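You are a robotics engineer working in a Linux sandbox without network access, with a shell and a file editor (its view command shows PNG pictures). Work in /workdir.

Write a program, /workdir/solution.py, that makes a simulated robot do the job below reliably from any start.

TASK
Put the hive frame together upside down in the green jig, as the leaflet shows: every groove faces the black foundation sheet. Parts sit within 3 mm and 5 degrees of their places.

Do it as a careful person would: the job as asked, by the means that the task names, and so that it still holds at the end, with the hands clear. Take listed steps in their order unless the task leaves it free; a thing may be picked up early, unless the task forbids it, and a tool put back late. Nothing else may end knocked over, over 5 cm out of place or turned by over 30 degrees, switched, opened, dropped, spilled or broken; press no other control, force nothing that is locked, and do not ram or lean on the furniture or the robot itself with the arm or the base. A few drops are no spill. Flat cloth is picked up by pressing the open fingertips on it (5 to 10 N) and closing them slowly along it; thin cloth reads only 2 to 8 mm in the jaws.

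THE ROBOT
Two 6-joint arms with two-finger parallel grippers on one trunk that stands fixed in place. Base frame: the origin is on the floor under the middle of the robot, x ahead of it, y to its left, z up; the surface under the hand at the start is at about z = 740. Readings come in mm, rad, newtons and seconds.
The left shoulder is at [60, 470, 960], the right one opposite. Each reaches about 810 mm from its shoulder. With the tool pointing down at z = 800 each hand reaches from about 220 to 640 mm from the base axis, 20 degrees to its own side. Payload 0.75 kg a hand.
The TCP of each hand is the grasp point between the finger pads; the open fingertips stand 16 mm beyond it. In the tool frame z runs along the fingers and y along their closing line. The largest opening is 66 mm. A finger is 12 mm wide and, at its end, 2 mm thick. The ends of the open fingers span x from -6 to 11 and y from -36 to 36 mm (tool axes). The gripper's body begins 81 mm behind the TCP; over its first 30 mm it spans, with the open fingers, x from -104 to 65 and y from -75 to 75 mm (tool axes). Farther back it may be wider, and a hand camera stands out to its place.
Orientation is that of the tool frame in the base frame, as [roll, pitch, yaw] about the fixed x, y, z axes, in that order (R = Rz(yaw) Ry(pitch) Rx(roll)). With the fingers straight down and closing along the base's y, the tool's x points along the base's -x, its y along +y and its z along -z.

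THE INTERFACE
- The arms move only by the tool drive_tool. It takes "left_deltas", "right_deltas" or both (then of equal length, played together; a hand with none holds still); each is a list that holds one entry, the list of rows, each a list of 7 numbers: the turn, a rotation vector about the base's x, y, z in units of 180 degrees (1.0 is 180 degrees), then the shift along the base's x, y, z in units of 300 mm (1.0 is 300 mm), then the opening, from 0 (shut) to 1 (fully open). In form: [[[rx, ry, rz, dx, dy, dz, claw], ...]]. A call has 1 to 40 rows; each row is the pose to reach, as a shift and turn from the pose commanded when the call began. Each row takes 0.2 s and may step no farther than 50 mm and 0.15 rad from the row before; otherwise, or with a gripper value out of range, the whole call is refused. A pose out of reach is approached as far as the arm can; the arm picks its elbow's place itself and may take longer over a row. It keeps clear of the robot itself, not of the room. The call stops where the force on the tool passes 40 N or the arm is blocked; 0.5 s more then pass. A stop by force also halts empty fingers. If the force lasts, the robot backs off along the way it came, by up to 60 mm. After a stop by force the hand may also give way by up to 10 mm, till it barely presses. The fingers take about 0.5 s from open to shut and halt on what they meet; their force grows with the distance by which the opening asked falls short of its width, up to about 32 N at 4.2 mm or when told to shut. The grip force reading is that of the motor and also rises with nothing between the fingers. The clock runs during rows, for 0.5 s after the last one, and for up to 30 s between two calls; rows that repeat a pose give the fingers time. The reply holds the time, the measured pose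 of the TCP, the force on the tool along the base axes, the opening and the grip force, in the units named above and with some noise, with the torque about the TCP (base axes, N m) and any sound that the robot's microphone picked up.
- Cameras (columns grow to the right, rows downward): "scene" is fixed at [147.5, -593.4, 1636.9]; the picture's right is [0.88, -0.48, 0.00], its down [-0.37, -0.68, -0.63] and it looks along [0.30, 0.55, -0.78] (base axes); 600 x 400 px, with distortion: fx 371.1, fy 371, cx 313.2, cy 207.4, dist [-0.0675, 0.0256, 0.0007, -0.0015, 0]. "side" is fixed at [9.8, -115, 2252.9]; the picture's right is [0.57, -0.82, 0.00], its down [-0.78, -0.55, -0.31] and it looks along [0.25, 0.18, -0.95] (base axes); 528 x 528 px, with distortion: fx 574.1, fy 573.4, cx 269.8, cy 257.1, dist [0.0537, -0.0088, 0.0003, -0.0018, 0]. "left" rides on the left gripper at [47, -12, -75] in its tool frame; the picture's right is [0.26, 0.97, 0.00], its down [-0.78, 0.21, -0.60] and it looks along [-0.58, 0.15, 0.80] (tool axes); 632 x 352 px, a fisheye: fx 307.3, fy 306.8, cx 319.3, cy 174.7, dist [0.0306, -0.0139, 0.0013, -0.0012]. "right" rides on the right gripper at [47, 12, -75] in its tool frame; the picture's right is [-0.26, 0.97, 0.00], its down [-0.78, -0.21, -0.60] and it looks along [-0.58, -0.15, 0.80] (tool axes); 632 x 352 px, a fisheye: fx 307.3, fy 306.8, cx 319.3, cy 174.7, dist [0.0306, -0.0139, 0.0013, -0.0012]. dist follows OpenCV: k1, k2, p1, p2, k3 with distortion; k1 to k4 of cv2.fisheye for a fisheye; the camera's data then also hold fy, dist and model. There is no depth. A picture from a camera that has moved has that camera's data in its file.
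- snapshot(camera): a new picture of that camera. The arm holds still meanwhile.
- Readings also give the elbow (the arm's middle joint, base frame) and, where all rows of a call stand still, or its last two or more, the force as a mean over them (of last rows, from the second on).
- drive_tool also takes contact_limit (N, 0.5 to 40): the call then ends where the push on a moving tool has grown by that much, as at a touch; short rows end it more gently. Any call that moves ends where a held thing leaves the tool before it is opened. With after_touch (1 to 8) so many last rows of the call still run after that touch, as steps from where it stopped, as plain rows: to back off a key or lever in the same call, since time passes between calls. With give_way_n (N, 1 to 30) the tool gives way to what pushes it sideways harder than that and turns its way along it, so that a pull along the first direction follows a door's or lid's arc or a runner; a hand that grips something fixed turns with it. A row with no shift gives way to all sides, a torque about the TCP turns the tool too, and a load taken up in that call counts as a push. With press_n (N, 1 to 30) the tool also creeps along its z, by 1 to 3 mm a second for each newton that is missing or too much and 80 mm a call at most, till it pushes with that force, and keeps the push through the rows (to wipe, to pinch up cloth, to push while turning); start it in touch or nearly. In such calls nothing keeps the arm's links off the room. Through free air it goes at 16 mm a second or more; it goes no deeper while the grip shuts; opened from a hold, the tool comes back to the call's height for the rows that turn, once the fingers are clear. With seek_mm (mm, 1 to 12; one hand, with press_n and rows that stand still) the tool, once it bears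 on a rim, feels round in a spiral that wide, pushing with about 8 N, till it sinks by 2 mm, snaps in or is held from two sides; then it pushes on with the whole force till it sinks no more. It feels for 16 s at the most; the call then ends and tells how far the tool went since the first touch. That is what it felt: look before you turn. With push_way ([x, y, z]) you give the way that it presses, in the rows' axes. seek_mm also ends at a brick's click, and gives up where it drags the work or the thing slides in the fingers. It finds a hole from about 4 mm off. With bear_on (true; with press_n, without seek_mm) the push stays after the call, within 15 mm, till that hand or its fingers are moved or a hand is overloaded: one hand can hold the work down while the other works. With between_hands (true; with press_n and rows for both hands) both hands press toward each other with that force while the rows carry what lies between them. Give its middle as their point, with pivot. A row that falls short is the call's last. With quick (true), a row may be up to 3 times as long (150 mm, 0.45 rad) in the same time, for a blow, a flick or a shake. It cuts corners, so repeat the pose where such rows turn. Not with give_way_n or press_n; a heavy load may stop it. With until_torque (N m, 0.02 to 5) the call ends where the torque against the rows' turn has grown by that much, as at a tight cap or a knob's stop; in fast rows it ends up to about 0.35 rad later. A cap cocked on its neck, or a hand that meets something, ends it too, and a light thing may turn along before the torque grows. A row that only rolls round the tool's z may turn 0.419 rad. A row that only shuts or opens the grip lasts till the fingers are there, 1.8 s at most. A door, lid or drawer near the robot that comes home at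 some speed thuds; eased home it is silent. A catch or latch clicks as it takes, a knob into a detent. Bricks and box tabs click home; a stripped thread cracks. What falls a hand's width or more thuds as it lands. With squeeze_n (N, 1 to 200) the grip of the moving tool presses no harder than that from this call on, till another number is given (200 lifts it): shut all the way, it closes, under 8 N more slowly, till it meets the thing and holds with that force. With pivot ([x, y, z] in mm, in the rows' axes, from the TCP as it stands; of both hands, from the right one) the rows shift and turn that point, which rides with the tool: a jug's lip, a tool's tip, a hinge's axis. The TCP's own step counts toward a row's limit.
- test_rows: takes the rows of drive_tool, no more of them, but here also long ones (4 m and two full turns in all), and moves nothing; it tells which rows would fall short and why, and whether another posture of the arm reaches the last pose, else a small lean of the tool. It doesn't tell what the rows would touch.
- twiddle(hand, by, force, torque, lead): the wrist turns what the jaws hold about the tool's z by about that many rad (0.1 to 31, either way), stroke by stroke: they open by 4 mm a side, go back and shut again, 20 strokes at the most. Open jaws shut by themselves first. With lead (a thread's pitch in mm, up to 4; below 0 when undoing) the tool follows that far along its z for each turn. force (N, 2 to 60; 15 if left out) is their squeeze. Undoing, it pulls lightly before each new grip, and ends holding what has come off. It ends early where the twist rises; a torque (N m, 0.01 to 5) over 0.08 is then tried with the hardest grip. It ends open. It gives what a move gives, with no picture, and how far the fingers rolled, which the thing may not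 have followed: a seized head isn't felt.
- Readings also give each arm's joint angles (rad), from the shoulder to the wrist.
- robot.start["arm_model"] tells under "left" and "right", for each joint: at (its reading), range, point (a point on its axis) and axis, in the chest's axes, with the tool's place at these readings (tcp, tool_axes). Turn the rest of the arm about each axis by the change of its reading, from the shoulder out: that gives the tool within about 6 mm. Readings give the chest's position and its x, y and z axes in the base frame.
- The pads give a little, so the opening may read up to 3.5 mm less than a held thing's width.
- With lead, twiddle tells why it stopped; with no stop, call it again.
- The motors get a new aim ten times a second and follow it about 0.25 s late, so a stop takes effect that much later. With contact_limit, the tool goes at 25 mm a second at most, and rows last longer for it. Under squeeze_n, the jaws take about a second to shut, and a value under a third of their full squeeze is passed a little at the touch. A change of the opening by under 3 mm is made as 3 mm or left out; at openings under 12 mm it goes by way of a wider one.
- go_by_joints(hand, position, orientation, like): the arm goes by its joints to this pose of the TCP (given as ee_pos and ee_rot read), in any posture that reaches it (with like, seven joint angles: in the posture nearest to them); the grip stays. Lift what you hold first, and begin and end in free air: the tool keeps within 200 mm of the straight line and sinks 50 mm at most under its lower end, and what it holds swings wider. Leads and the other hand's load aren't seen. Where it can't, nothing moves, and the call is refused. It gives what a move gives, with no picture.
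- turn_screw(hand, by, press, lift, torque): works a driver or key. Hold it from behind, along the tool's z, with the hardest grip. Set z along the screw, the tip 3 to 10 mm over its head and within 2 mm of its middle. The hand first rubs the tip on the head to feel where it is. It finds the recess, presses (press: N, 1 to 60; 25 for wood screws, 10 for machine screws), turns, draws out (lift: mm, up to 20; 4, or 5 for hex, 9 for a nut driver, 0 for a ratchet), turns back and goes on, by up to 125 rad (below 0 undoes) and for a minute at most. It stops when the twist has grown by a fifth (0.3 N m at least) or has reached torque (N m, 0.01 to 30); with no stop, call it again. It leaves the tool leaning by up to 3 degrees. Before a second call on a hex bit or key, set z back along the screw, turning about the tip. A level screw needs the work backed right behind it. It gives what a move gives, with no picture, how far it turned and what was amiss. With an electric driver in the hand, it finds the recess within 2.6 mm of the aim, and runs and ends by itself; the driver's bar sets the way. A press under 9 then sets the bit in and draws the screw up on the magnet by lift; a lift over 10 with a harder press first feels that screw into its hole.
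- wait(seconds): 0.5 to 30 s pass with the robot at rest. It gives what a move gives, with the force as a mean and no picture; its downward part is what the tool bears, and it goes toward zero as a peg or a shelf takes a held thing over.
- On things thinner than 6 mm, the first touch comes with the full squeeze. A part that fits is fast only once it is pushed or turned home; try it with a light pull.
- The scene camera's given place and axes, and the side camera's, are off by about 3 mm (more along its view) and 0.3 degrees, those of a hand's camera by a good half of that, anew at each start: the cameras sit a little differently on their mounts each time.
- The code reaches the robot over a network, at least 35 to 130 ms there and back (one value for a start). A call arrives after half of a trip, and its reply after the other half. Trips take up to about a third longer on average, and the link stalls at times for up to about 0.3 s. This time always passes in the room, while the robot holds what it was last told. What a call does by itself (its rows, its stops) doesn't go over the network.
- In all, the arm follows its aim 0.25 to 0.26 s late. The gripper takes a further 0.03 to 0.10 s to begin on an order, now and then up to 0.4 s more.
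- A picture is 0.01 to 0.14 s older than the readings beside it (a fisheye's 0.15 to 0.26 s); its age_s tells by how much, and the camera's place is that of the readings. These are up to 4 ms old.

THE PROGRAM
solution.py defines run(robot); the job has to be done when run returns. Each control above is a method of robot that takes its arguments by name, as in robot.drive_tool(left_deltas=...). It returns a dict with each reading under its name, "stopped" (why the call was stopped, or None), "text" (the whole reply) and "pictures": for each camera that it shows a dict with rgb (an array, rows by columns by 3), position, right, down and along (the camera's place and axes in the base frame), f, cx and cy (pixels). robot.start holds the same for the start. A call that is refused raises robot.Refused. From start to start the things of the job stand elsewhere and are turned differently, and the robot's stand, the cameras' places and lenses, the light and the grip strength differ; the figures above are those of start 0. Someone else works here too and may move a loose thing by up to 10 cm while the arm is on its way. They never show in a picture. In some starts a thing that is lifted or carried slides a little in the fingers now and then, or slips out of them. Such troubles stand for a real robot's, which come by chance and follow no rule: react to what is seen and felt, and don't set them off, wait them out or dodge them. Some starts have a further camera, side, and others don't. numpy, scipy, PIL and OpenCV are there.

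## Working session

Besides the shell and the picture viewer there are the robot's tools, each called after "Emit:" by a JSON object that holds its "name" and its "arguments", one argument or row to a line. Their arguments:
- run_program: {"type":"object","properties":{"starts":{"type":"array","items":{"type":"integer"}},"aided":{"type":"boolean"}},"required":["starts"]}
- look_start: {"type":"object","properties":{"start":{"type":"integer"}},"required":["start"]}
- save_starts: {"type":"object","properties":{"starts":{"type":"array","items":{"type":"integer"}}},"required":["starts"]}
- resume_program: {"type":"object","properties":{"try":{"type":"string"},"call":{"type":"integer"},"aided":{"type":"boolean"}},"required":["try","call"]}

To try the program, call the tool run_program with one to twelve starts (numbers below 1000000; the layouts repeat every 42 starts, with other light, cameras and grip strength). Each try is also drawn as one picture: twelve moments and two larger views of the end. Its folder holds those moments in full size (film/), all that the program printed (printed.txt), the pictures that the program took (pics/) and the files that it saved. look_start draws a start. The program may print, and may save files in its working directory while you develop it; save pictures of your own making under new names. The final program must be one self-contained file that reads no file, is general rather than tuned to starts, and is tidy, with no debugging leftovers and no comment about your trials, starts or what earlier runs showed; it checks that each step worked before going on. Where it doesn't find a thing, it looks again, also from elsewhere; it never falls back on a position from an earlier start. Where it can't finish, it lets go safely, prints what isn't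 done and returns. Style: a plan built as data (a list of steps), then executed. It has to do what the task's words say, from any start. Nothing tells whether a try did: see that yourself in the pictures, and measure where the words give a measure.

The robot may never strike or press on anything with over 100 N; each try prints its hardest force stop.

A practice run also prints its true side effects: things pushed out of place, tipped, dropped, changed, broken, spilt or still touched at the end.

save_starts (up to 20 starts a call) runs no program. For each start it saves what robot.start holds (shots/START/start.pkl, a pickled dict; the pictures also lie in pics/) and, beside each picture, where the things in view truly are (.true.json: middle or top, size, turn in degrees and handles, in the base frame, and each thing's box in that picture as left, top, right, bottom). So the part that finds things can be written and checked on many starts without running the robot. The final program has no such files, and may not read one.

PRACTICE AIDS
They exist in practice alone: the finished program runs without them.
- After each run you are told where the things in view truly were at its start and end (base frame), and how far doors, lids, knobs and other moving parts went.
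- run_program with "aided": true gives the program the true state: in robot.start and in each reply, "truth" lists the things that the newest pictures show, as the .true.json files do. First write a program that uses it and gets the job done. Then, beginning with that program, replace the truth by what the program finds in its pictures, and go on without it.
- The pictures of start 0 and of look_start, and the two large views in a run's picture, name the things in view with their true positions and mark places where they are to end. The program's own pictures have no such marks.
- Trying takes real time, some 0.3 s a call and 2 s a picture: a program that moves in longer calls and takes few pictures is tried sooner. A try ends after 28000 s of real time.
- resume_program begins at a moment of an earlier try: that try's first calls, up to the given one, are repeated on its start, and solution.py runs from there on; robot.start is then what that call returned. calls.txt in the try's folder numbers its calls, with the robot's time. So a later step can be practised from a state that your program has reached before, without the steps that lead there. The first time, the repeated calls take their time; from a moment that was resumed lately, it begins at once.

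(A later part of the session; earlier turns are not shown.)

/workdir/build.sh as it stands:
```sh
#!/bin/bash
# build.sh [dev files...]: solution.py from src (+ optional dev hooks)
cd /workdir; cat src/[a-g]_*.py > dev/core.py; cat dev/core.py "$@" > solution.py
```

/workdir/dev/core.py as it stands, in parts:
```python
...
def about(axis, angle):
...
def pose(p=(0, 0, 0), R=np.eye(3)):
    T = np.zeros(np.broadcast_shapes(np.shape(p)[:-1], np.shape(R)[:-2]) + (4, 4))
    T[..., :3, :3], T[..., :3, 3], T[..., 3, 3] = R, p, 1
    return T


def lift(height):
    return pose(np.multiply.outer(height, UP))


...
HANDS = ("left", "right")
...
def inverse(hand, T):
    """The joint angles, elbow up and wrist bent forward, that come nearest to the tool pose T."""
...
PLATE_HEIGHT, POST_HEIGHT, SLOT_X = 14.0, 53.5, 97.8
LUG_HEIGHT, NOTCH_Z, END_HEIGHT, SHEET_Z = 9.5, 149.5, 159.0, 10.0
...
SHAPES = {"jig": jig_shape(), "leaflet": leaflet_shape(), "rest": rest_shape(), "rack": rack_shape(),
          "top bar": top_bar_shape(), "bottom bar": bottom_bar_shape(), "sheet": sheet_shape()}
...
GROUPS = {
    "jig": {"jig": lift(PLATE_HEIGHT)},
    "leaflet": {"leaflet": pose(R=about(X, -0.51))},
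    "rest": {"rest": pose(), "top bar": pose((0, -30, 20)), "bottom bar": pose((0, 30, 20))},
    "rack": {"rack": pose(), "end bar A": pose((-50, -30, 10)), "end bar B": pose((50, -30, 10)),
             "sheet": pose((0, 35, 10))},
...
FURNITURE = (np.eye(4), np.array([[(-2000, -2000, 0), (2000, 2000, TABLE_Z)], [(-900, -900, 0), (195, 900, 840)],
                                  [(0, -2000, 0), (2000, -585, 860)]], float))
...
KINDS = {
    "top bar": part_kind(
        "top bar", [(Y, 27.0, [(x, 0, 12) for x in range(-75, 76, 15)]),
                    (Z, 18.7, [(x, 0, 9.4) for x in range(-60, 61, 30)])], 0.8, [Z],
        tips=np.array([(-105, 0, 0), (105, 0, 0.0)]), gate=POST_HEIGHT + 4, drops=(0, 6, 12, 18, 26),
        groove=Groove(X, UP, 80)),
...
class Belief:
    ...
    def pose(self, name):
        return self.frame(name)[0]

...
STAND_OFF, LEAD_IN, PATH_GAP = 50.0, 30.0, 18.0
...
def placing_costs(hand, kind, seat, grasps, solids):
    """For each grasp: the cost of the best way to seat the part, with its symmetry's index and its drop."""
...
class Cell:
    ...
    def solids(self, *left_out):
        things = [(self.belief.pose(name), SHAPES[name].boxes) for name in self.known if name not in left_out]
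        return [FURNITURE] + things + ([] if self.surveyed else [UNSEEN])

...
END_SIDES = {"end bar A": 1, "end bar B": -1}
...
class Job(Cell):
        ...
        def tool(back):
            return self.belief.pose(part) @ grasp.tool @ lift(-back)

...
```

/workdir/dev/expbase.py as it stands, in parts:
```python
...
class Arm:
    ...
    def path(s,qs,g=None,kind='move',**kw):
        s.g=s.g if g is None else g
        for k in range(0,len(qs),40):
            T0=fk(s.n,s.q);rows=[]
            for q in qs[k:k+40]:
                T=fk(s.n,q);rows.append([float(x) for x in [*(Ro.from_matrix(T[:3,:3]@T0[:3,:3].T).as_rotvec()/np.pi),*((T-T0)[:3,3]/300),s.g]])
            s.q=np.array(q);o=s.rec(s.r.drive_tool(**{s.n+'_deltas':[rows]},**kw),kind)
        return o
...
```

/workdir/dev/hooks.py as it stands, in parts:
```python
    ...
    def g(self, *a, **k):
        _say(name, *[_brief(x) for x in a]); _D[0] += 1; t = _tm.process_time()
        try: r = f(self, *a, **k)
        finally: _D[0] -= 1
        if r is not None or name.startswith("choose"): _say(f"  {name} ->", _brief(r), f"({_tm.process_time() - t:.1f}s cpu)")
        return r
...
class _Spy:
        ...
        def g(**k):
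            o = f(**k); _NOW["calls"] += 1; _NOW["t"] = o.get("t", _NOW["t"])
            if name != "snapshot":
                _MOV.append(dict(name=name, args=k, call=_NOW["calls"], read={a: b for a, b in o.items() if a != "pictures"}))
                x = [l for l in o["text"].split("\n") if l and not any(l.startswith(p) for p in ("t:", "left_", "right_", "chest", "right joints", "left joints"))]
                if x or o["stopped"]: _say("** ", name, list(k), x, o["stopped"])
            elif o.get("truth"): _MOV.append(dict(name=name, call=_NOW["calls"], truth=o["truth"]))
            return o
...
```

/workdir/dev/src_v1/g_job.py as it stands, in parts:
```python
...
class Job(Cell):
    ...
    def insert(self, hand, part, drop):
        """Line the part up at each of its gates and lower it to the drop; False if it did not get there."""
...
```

View /workdir/view/a.png

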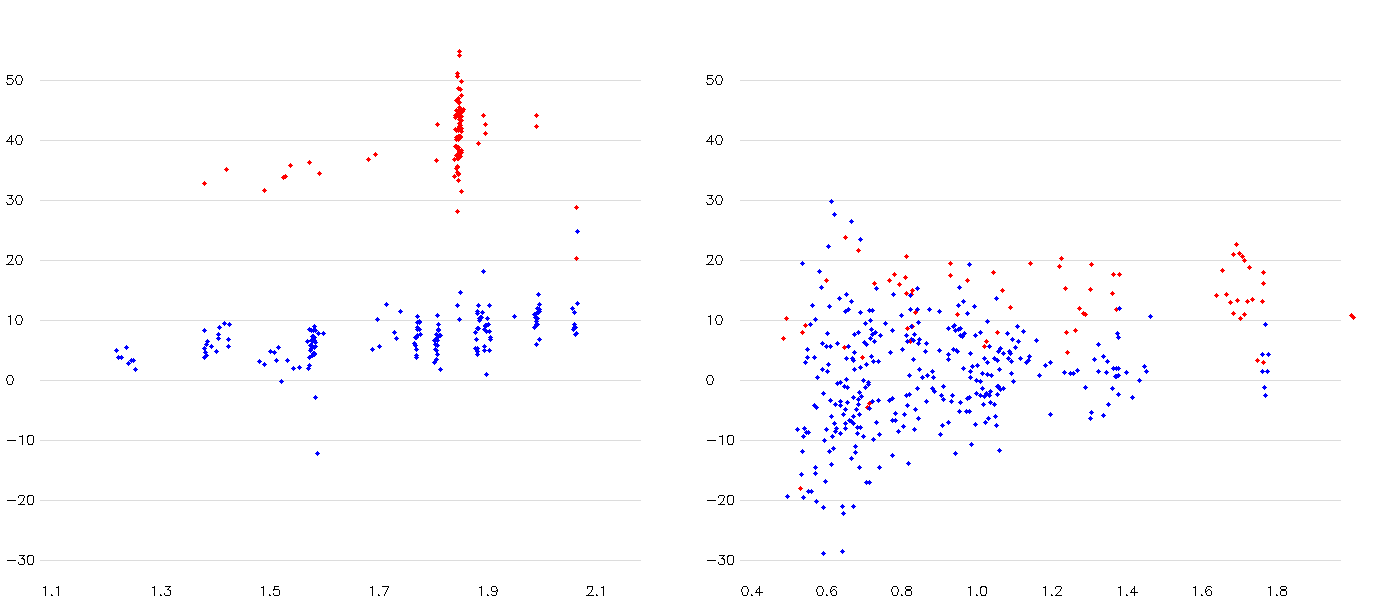

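```bash
cd /workdir; ./build.sh dev/hooks.py; cat > dev/r1.py <<'E'
import sys;sys.path.insert(0,'/workdir/dev')
from core import *
import core
np.set_printoptions(precision=2,suppress=True,linewidth=220)
def seats(jig):
    S={'top bar':jig}
    for n,s in END_SIDES.items(): S[n]=jig@pose((s*SLOT_X,0,0),about(Z,-s*np.pi/2))
    S['sheet']=jig@lift(SHEET_Z);S['bottom bar']=jig@lift(NOTCH_Z);return S
for x,y in ((540,-22),(540,28),(590,-20),(590,5),(590,28),(590,-70)):
    jig=pose((x,y,754),about(Z,np.pi/2));S=seats(jig);solids=[FURNITURE,(jig,SHAPES['jig'].boxes),(pose((x+130,y,740),about(Z,-np.pi/2))@GROUPS['leaflet']['leaflet'],SHAPES['leaflet'].boxes)]
    print('jig',x,y)
    for n,seat in S.items():
        k=KINDS[n];g=k.grasps
        for roll in ((0,.09) if n in('top bar','bottom bar') else (0,)):
          for h in HANDS:
            st=seat@pose(R=about(X,-roll));kk=k._replace(drops=(0,6,12,18,26,34)) if n=='top bar' else k
            c,sy,d=placing_costs(h,kk,st,g,solids);t=c+g.cost;i=t.argmin()
            if np.isfinite(t[i]):
                T=lift(d[i])@st@k.symmetries[int(sy[i])]@g.tool[i];q=inverse(h,np.array([T,lift(k.gate-d[i])@T,lift(k.gate+LEAD_IN-d[i])@T]))
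                print(f'  {n:10s} roll {roll:.2f} {h:5s} cost {t[i]:.2f} n(<+.7) {(t<t[i]+.7).sum():3d} n {np.isfinite(t).sum():4d} drop {d[i]:2.0f} q3',q[:,2],'q5',q[:,4],'at',(T[:3,3]-[x,y,754]).round(),'z',T[:3,2])
        solids.append((seat,SHAPES[n].boxes))
E
python dev/r1.py
```

```text
jig 540 -22
  top bar    roll 0.00 left  cost 1.59 n(<+.7)  26 n   58 drop 26 q3 [0.82 0.83 0.82] q5 [0.89 0.92 0.95] at [ 0. 21. 43.] z [-0.   -0.77 -0.64]
  top bar    roll 0.00 right cost 0.67 n(<+.7)  32 n  142 drop 12 q3 [0.92 0.92 0.9 ] q5 [0.91 0.97 1.01] at [  0. -20.  30.] z [-0.    0.64 -0.77]
  top bar    roll 0.09 left  cost 1.12 n(<+.7)  26 n   88 drop 12 q3 [0.8  0.8  0.78] q5 [0.84 0.9  0.95] at [-2. 20. 30.] z [ 0.07 -0.64 -0.76]
  top bar    roll 0.09 right cost 0.48 n(<+.7)  40 n  190 drop  6 q3 [0.91 0.89 0.86] q5 [0.87 0.96 1.02] at [ -2. -19.  25.] z [ 0.08  0.5  -0.86]
  end bar A  roll 0.00 left  cost 0.00 n(<+.7) 228 n  374 drop  0 q3 [1.24 1.26 1.26] q5 [1.05 1.06 1.06] at [  0. 100.  81.] z [ 0.   -0.94 -0.34]
  end bar A  roll 0.00 right cost 2.07 n(<+.7)   2 n    2 drop  0 q3 [0.63 0.57 0.49] q5 [0.92 0.96 0.99] at [  0.  86. 144.] z [ 0.    0.94 -0.34]
  end bar B  roll 0.00 right cost 0.00 n(<+.7) 259 n  414 drop  0 q3 [1.33 1.37 1.38] q5 [1.23 1.22 1.22] at [   0. -100.   80.] z [ 0.    0.98 -0.17]
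  sheet      roll 0.00 left  cost 1.91 n(<+.7) 108 n  448 drop 36 q3 [1.09 0.93 0.84] q5 [1.   1.08 1.11] at [  0.  47. 175.] z [-0.   -0.94 -0.34]
  sheet      roll 0.00 right cost 1.70 n(<+.7) 108 n  544 drop 24 q3 [1.19 0.97 0.87] q5 [1.02 1.17 1.22] at [  0. -52. 166.] z [ 0.    0.87 -0.5 ]
  bottom bar roll 0.00 left  cost 0.28 n(<+.7)  74 n  318 drop  0 q3 [0.99 0.97 0.93] q5 [0.97 0.98 1.01] at [  0.  37. 158.] z [-0.   -0.87 -0.5 ]
  bottom bar roll 0.00 right cost 0.05 n(<+.7)  80 n  398 drop  0 q3 [0.98 0.96 0.91] q5 [1.01 1.03 1.08] at [  0. -17. 156.] z [-0.    0.77 -0.64]
  bottom bar roll 0.09 left  cost 0.18 n(<+.7)  64 n  338 drop  0 q3 [0.93 0.91 0.86] q5 [0.92 0.94 1.  ] at [ -1.  32. 156.] z [ 0.06 -0.77 -0.64]
  bottom bar roll 0.09 right cost 0.01 n(<+.7) 104 n  424 drop  0 q3 [1.   0.98 0.93] q5 [0.92 0.94 0.99] at [ -1.  -2. 156.] z [ 0.06  0.77 -0.64]
jig 540 28
  top bar    roll 0.00 left  cost 0.64 n(<+.7)  34 n  162 drop 12 q3 [0.95 0.95 0.93] q5 [0.9  0.96 1.01] at [ 0. 20. 30.] z [-0.   -0.64 -0.77]
  top bar    roll 0.00 right cost 1.78 n(<+.7)  24 n   54 drop 26 q3 [0.78 0.79 0.79] q5 [0.9  0.92 0.96] at [  0. -21.  43.] z [-0.    0.77 -0.64]
  top bar    roll 0.09 left  cost 0.45 n(<+.7)  46 n  208 drop  6 q3 [0.94 0.92 0.9 ] q5 [0.86 0.95 1.01] at [-2. 19. 25.] z [ 0.08 -0.5  -0.86]
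  top bar    roll 0.09 right cost 1.32 n(<+.7)  34 n   80 drop 12 q3 [0.76 0.76 0.74] q5 [0.85 0.91 0.96] at [ -2. -20.  30.] z [ 0.07  0.64 -0.76]
  end bar A  roll 0.00 left  cost 0.00 n(<+.7) 261 n  424 drop  0 q3 [1.34 1.38 1.39] q5 [1.24 1.23 1.23] at [  0. 100.  80.] z [ 0.   -0.98 -0.17]
  end bar B  roll 0.00 right cost 0.00 n(<+.7) 224 n  371 drop  0 q3 [1.23 1.25 1.24] q5 [1.04 1.05 1.06] at [   0. -100.   81.] z [ 0.    0.94 -0.34]
  sheet      roll 0.00 left  cost 1.60 n(<+.7) 108 n  564 drop 12 q3 [1.03 0.68 0.48] q5 [1.   1.28 1.39] at [  0.  24. 151.] z [ 0.   -0.77 -0.64]
  sheet      roll 0.00 right cost 1.94 n(<+.7) 116 n  440 drop 36 q3 [1.07 0.9  0.82] q5 [0.99 1.07 1.1 ] at [  0. -47. 175.] z [-0.    0.94 -0.34]
  bottom bar roll 0.00 left  cost 0.04 n(<+.7)  80 n  406 drop  0 q3 [1.   0.98 0.93] q5 [1.01 1.03 1.08] at [  0.  17. 156.] z [-0.   -0.77 -0.64]
  bottom bar roll 0.00 right cost 0.30 n(<+.7)  60 n  296 drop  0 q3 [0.96 0.95 0.91] q5 [0.96 0.98 1.01] at [  0. -37. 158.] z [-0.    0.87 -0.5 ]
  bottom bar roll 0.09 left  cost 0.00 n(<+.7) 106 n  448 drop  0 q3 [1.02 1.01 0.96] q5 [0.92 0.94 0.99] at [ -1.   2. 156.] z [ 0.06 -0.77 -0.64]
  bottom bar roll 0.09 right cost 0.21 n(<+.7)  66 n  326 drop  0 q3 [0.9  0.88 0.83] q5 [0.92 0.95 1.  ] at [ -1. -32. 156.] z [ 0.06  0.77 -0.64]
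jig 590 -20
  top bar    roll 0.00 right cost 4.13 n(<+.7)   2 n    2 drop 34 q3 [0.75 0.75 0.74] q5 [1.04 1.07 1.1 ] at [  0. -55.  54.] z [ 0.    0.77 -0.64]
  top bar    roll 0.09 right cost 2.43 n(<+.7)  24 n   34 drop 26 q3 [0.67 0.66 0.64] q5 [0.99 1.03 1.08] at [ -2. -35.  44.] z [ 0.07  0.64 -0.76]
  end bar A  roll 0.00 left  cost 0.00 n(<+.7) 166 n  275 drop  0 q3 [1.21 1.21 1.19] q5 [0.71 0.73 0.75] at [-2. 98. 75.] z [ 0.87  0.   -0.5 ]
  end bar B  roll 0.00 right cost 0.00 n(<+.7) 201 n  324 drop  0 q3 [1.39 1.39 1.38] q5 [0.66 0.67 0.68] at [ -2. -98.  75.] z [ 0.87 -0.   -0.5 ]
  sheet      roll 0.00 left  cost 2.89 n(<+.7) 112 n  220 drop 50 q3 [0.84 0.77 0.71] q5 [1.2  1.18 1.17] at [  0.  68. 188.] z [-0. -1. -0.]
  sheet      roll 0.00 right cost 2.56 n(<+.7) 160 n  312 drop 36 q3 [0.93 0.73 0.61] q5 [1.15 1.24 1.28] at [  0. -68. 175.] z [-0.    0.94 -0.34]
  bottom bar roll 0.00 left  cost 1.40 n(<+.7)  92 n  136 drop  0 q3 [0.76 0.75 0.72] q5 [1.09 1.1  1.12] at [  0.  62. 155.] z [-0.   -0.94 -0.34]
  bottom bar roll 0.00 right cost 0.69 n(<+.7)  90 n  216 drop  0 q3 [0.73 0.71 0.66] q5 [1.11 1.13 1.17] at [  0. -37. 158.] z [-0.    0.87 -0.5 ]
  bottom bar roll 0.09 left  cost 1.05 n(<+.7)  84 n  172 drop  0 q3 [0.71 0.69 0.63] q5 [1.03 1.05 1.09] at [ -1.  52. 158.] z [ 0.04 -0.87 -0.5 ]
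  bottom bar roll 0.09 right cost 0.44 n(<+.7)  50 n  252 drop  0 q3 [0.83 0.82 0.77] q5 [1.04 1.05 1.09] at [ -1. -37. 158.] z [ 0.04  0.87 -0.5 ]
jig 590 5
  top bar    roll 0.09 left  cost 2.98 n(<+.7)   8 n   10 drop 34 q3 [0.67 0.66 0.64] q5 [1.   1.03 1.08] at [-2. 50. 52.] z [ 0.07 -0.64 -0.76]
  top bar    roll 0.09 right cost 3.81 n(<+.7)   2 n    2 drop 34 q3 [0.62 0.62 0.58] q5 [1.01 1.05 1.1 ] at [ -2. -53.  56.] z [ 0.07  0.64 -0.76]
  end bar A  roll 0.00 left  cost 0.00 n(<+.7) 192 n  316 drop  0 q3 [1.32 1.33 1.31] q5 [0.67 0.69 0.71] at [-2. 98. 75.] z [ 0.87  0.   -0.5 ]
  end bar B  roll 0.00 right cost 0.00 n(<+.7) 176 n  303 drop  0 q3 [1.28 1.28 1.27] q5 [0.69 0.71 0.72] at [ -2. -98.  75.] z [ 0.87 -0.   -0.5 ]
  sheet      roll 0.00 left  cost 2.71 n(<+.7) 148 n  264 drop 50 q3 [0.93 0.87 0.82] q5 [1.24 1.22 1.22] at [  0.  68. 188.] z [-0. -1.  0.]
  sheet      roll 0.00 right cost 2.76 n(<+.7) 140 n  244 drop 50 q3 [0.89 0.84 0.78] q5 [1.23 1.2  1.2 ] at [  0. -68. 188.] z [ 0.  1. -0.]
  bottom bar roll 0.00 left  cost 0.97 n(<+.7) 108 n  188 drop  0 q3 [0.73 0.71 0.66] q5 [1.11 1.13 1.17] at [  0.  52. 158.] z [-0.   -0.87 -0.5 ]
  bottom bar roll 0.00 right cost 1.14 n(<+.7) 102 n  172 drop  0 q3 [0.76 0.75 0.72] q5 [1.09 1.1  1.12] at [  0. -47. 155.] z [-0.    0.94 -0.34]
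  bottom bar roll 0.09 left  cost 0.60 n(<+.7)  64 n  226 drop  0 q3 [0.76 0.75 0.69] q5 [1.03 1.05 1.09] at [ -1.  37. 158.] z [ 0.04 -0.87 -0.5 ]
  bottom bar roll 0.09 right cost 0.77 n(<+.7)  72 n  210 drop  0 q3 [0.71 0.69 0.63] q5 [1.03 1.05 1.09] at [ -1. -37. 158.] z [ 0.04  0.87 -0.5 ]
jig 590 28
  top bar    roll 0.00 left  cost 3.12 n(<+.7)   6 n   12 drop 34 q3 [0.63 0.62 0.59] q5 [1.11 1.14 1.19] at [ 0. 50. 52.] z [-0.   -0.64 -0.77]
  top bar    roll 0.09 left  cost 2.08 n(<+.7)  30 n   48 drop 26 q3 [0.72 0.71 0.69] q5 [0.97 1.02 1.07] at [-2. 35. 44.] z [ 0.07 -0.64 -0.76]
  end bar A  roll 0.00 left  cost 0.00 n(<+.7) 203 n  335 drop  0 q3 [1.   1.   0.98] q5 [1.1  1.14 1.17] at [  0. 100.  81.] z [ 0.   -0.87 -0.5 ]
  end bar B  roll 0.00 right cost 0.00 n(<+.7) 158 n  261 drop  0 q3 [1.17 1.17 1.15] q5 [0.72 0.75 0.77] at [ -2. -98.  75.] z [ 0.87 -0.   -0.5 ]
  sheet      roll 0.00 left  cost 2.47 n(<+.7) 152 n  336 drop 36 q3 [0.95 0.76 0.65] q5 [1.16 1.25 1.29] at [  0.  68. 175.] z [-0.   -0.94 -0.34]
  sheet      roll 0.00 right cost 2.98 n(<+.7) 100 n  176 drop 36 q3 [0.88 0.75 0.66] q5 [1.16 1.18 1.2 ] at [  0. -90. 175.] z [-0.    0.98 -0.17]
  bottom bar roll 0.00 left  cost 0.59 n(<+.7)  78 n  240 drop  0 q3 [0.77 0.75 0.7 ] q5 [1.12 1.13 1.17] at [  0.  37. 158.] z [-0.   -0.87 -0.5 ]
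  bottom bar roll 0.00 right cost 1.57 n(<+.7)  84 n  116 drop  0 q3 [0.71 0.71 0.68] q5 [1.09 1.09 1.11] at [  0. -62. 155.] z [-0.    0.94 -0.34]
  bottom bar roll 0.09 left  cost 0.39 n(<+.7)  56 n  264 drop  0 q3 [0.87 0.85 0.81] q5 [1.04 1.06 1.09] at [ -1.  37. 158.] z [ 0.04 -0.87 -0.5 ]
  bottom bar roll 0.09 right cost 1.24 n(<+.7)  78 n  156 drop  0 q3 [0.66 0.64 0.57] q5 [1.04 1.05 1.1 ] at [ -1. -52. 158.] z [ 0.04  0.87 -0.5 ]
jig 590 -70
  top bar    roll 0.00 right cost 1.62 n(<+.7)  34 n   84 drop 26 q3 [0.81 0.82 0.82] q5 [1.03 1.06 1.09] at [  0. -21.  43.] z [ 0.    0.77 -0.64]
  top bar    roll 0.09 right cost 0.93 n(<+.7)  36 n  130 drop 12 q3 [0.85 0.86 0.84] q5 [0.93 0.99 1.03] at [ -2. -20.  30.] z [ 0.07  0.64 -0.76]
  end bar A  roll 0.00 left  cost 0.04 n(<+.7)  79 n  163 drop  0 q3 [0.99 0.99 0.97] q5 [0.84 0.85 0.87] at [ -2.  98. 107.] z [ 0.94  0.   -0.34]
  end bar B  roll 0.00 right cost 0.00 n(<+.7) 231 n  372 drop  0 q3 [1.09 1.09 1.07] q5 [1.14 1.18 1.21] at [   0. -100.   81.] z [ 0.    0.87 -0.5 ]
  sheet      roll 0.00 left  cost 3.94 n(<+.7)  16 n   20 drop 50 q3 [0.7  0.62 0.54] q5 [1.15 1.13 1.13] at [  0.  90. 188.] z [-0. -1. -0.]
  sheet      roll 0.00 right cost 2.05 n(<+.7) 112 n  416 drop 36 q3 [1.01 0.83 0.73] q5 [1.18 1.27 1.3 ] at [  0. -47. 175.] z [-0.    0.94 -0.34]
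  bottom bar roll 0.00 left  cost 2.92 n(<+.7)  12 n   12 drop  0 q3 [0.57 0.56 0.52] q5 [1.08 1.08 1.11] at [  0.  83. 157.] z [-0.   -0.94 -0.34]
  bottom bar roll 0.00 right cost 0.32 n(<+.7)  70 n  314 drop  0 q3 [0.93 0.92 0.88] q5 [1.14 1.15 1.19] at [  0. -37. 158.] z [-0.    0.87 -0.5 ]
  bottom bar roll 0.09 left  cost 2.39 n(<+.7)  24 n   36 drop  0 q3 [0.67 0.66 0.62] q5 [1.03 1.03 1.06] at [ -1.  83. 157.] z [ 0.03 -0.94 -0.34]
  bottom bar roll 0.09 right cost 0.17 n(<+.7)  72 n  360 drop  0 q3 [0.87 0.85 0.79] q5 [1.06 1.09 1.14] at [ -1. -17. 156.] z [ 0.06  0.77 -0.64]
```

```bash
cd /workdir; sed -E 's/ +/ /g' runs/015_start7/printed.txt | awk '/#/{ if (match($0,/moved \[[^]]*\]/)) { s=substr($0,RSTART+7,RLENGTH-8); n=split(s,a," "); m=0; for(i=1;i<=n;i++) m+=a[i]*a[i]; if (m>9) print } } /did not|lower|stir/{print}' | cut -c1-200 | tail -70
```

```text
[ 46.1 c26] #13 right bottom bar: True n35 m0.54 f1.00 s1 | n35 m0.54 f1.00 s0 | n34 m0.85 f1.00 s2 moved [ 0. -1.6 -3.9] g1.0
[ 67.5 c40] #14 right top bar: True n43 m0.42 f1.00 s3 | n63 m0.44 f1.00 s3 | n45 m0.67 f1.00 s2 moved [-0.2 3. 4.8] g3.0
[ 67.5 c40] #14 right bottom bar: True n36 m0.58 f1.00 s0 | n36 m0.92 f1.00 s1 moved [-0.3 -2.8 2.2] g2.0
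[ 73.5 c42] #15 right top bar: True n35 m0.63 f1.00 s1 | n34 m0.65 f1.00 s1 | n34 m0.94 f1.00 s1 moved [ 0.5 -0.1 -3.4] g4.0
[ 80.9 c44] #16 left top bar: True n184 m0.87 f0.99 s11 moved [-4. 0.5 1.4] g4.0
[ 87.3 c46] #17 left top bar: True n54 m0.94 f1.00 s7 moved [3.1 3.2 2.3] g5.0
[ 184.1 c113] lower left top bar 6.0
[ 206.4 c125] lower -> True (1.5s cpu)
[ 230.0 c137] #41 left end bar A: True n138 m0.90 f1.00 s4 moved [ 3.9 0.7 -0.3] g1.0
[ 230.0 c137] #41 left sheet: True n133 m0.99 f0.99 s1 moved [2. 3.2 1.3] 
[ 279.0 c158] #45 right end bar A: True n78 m0.81 f1.00 s2 moved [1.4 1.6 3. ] g2.0
[ 321.7 c190] lower left end bar A 0.0
[ 335.9 c198] stir left
[ 345.0 c201] stir left
[ 354.4 c206] lower -> True (1.7s cpu)
[ 475.4 c280] lower left end bar B 0.0
[ 479.5 c282] stir left
[ 492.1 c287] stir left
[ 507.2 c294] stir left
[ 519.2 c298] lower -> True (2.2s cpu)
[ 547.0 c310] #90 left sheet: True n147 m0.65 f0.64 s1 | n146 m0.66 f0.64 s0 | n144 m0.72 f0.83 s1 moved [ 3.6 -2. -0.1] 
[ 553.0 c312] #91 left sheet: True n144 m0.56 f1.00 s5 | n145 m0.96 f1.00 s5 moved [ 3.2 2.4 -0.6] 
[ 559.5 c314] #92 left sheet: True n65 m0.57 f0.66 s2 | n66 m0.56 f0.65 s0 | n81 m0.79 f0.82 s0 moved [ 0.6 -4.9 0.7] 
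[ 594.3 c332] #95 right sheet: True n186 m0.88 f1.00 s2 moved [-1.7 -3.2 1.3] 
[ 627.8 c346] #100 right sheet: True n130 m0.54 f0.97 s1 | n136 m0.99 f0.95 s3 moved [1.2 0.8 5.1] 
[ 655.5 c375] lower left sheet 0.0
[ 680.3 c388] stir left
[ 689.4 c391] stir left
[ 698.5 c394] stir left
[ 715.9 c400] lower -> False (5.0s cpu)
sheet: the sheet did not go in
[ 793.9 c456] lower left sheet 0.0
[ 817.1 c468] stir left
[ 828.0 c472] stir left
[ 837.1 c475] stir left
[ 864.9 c482] lower -> False (6.7s cpu)
sheet: the sheet did not go in
[ 943.3 c530] lower left sheet 0.0
[ 969.8 c544] stir left
[ 978.9 c547] stir left
[ 988.0 c550] stir left
[ 993.5 c552] #151 left sheet: True n35 m0.00 f0.50 s0 | n56 m0.22 f0.66 s3 | n56 m0.81 f0.92 s3 moved [-3.7 2.6 13.7] 
[1011.3 c555] #152 right sheet: True n79 m0.77 f0.88 s10 moved [ 3. -15.5 -9.9] 
[1015.7 c557] #153 right sheet: True n129 m0.78 f0.91 s5 moved [ 8.6 10.9 2. ] 
[1015.7 c557] lower -> False (6.6s cpu)
sheet: the sheet did not go in
[1058.0 c580] lower left sheet 0.0
[1082.6 c593] stir left
[1095.2 c598] stir left
[1104.3 c601] stir left
[1121.2 c607] lower -> False (5.6s cpu)
sheet: the sheet did not go in
[1196.7 c656] lower left sheet 0.0
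[1223.0 c670] stir left
[1232.1 c673] stir left
[1241.2 c676] stir left
[1246.8 c678] #183 left sheet: True n50 m0.25 f0.56 s0 | n54 m0.45 f0.61 s1 | n57 m0.65 f0.90 s1 moved [-2.5 3.6 8.5] 
[1254.6 c680] #184 right sheet: True n105 m0.61 f0.75 s3 | n105 m0.58 f0.77 s1 | n97 m0.70 f0.74 s1 moved [ 2.1 2.9 -5.7] 
[1261.9 c682] lower -> False (6.5s cpu)
sheet: the sheet did not go in
[1339.9 c731] lower left sheet 0.0
[1364.7 c744] stir left
[1379.1 c750] stir left
[1388.3 c753] stir left
[1393.9 c755] #203 left sheet: True n52 m0.22 f0.62 s0 | n53 m0.91 f0.90 s4 moved [-1.5 2.1 3.4] 
[1402.4 c757] #204 right end bar B: True n55 m0.13 f1.00 s1 | n40 m0.38 f1.00 s6 | n48 m0.71 f1.00 s2 moved [-6. 1.2 -4.7] g56.8
[1402.4 c757] #204 right sheet: True n35 m0.89 f1.00 s4 moved [ 2.8 2.4 -2.8] 
[1410.9 c759] #205 right sheet: True n79 m0.67 f0.92 s7 | n78 m0.85 f0.87 s3 moved [ 2.4 4.1 -3.8] 
[1410.9 c759] lower -> False (6.3s cpu)
sheet: the sheet did not go in
```

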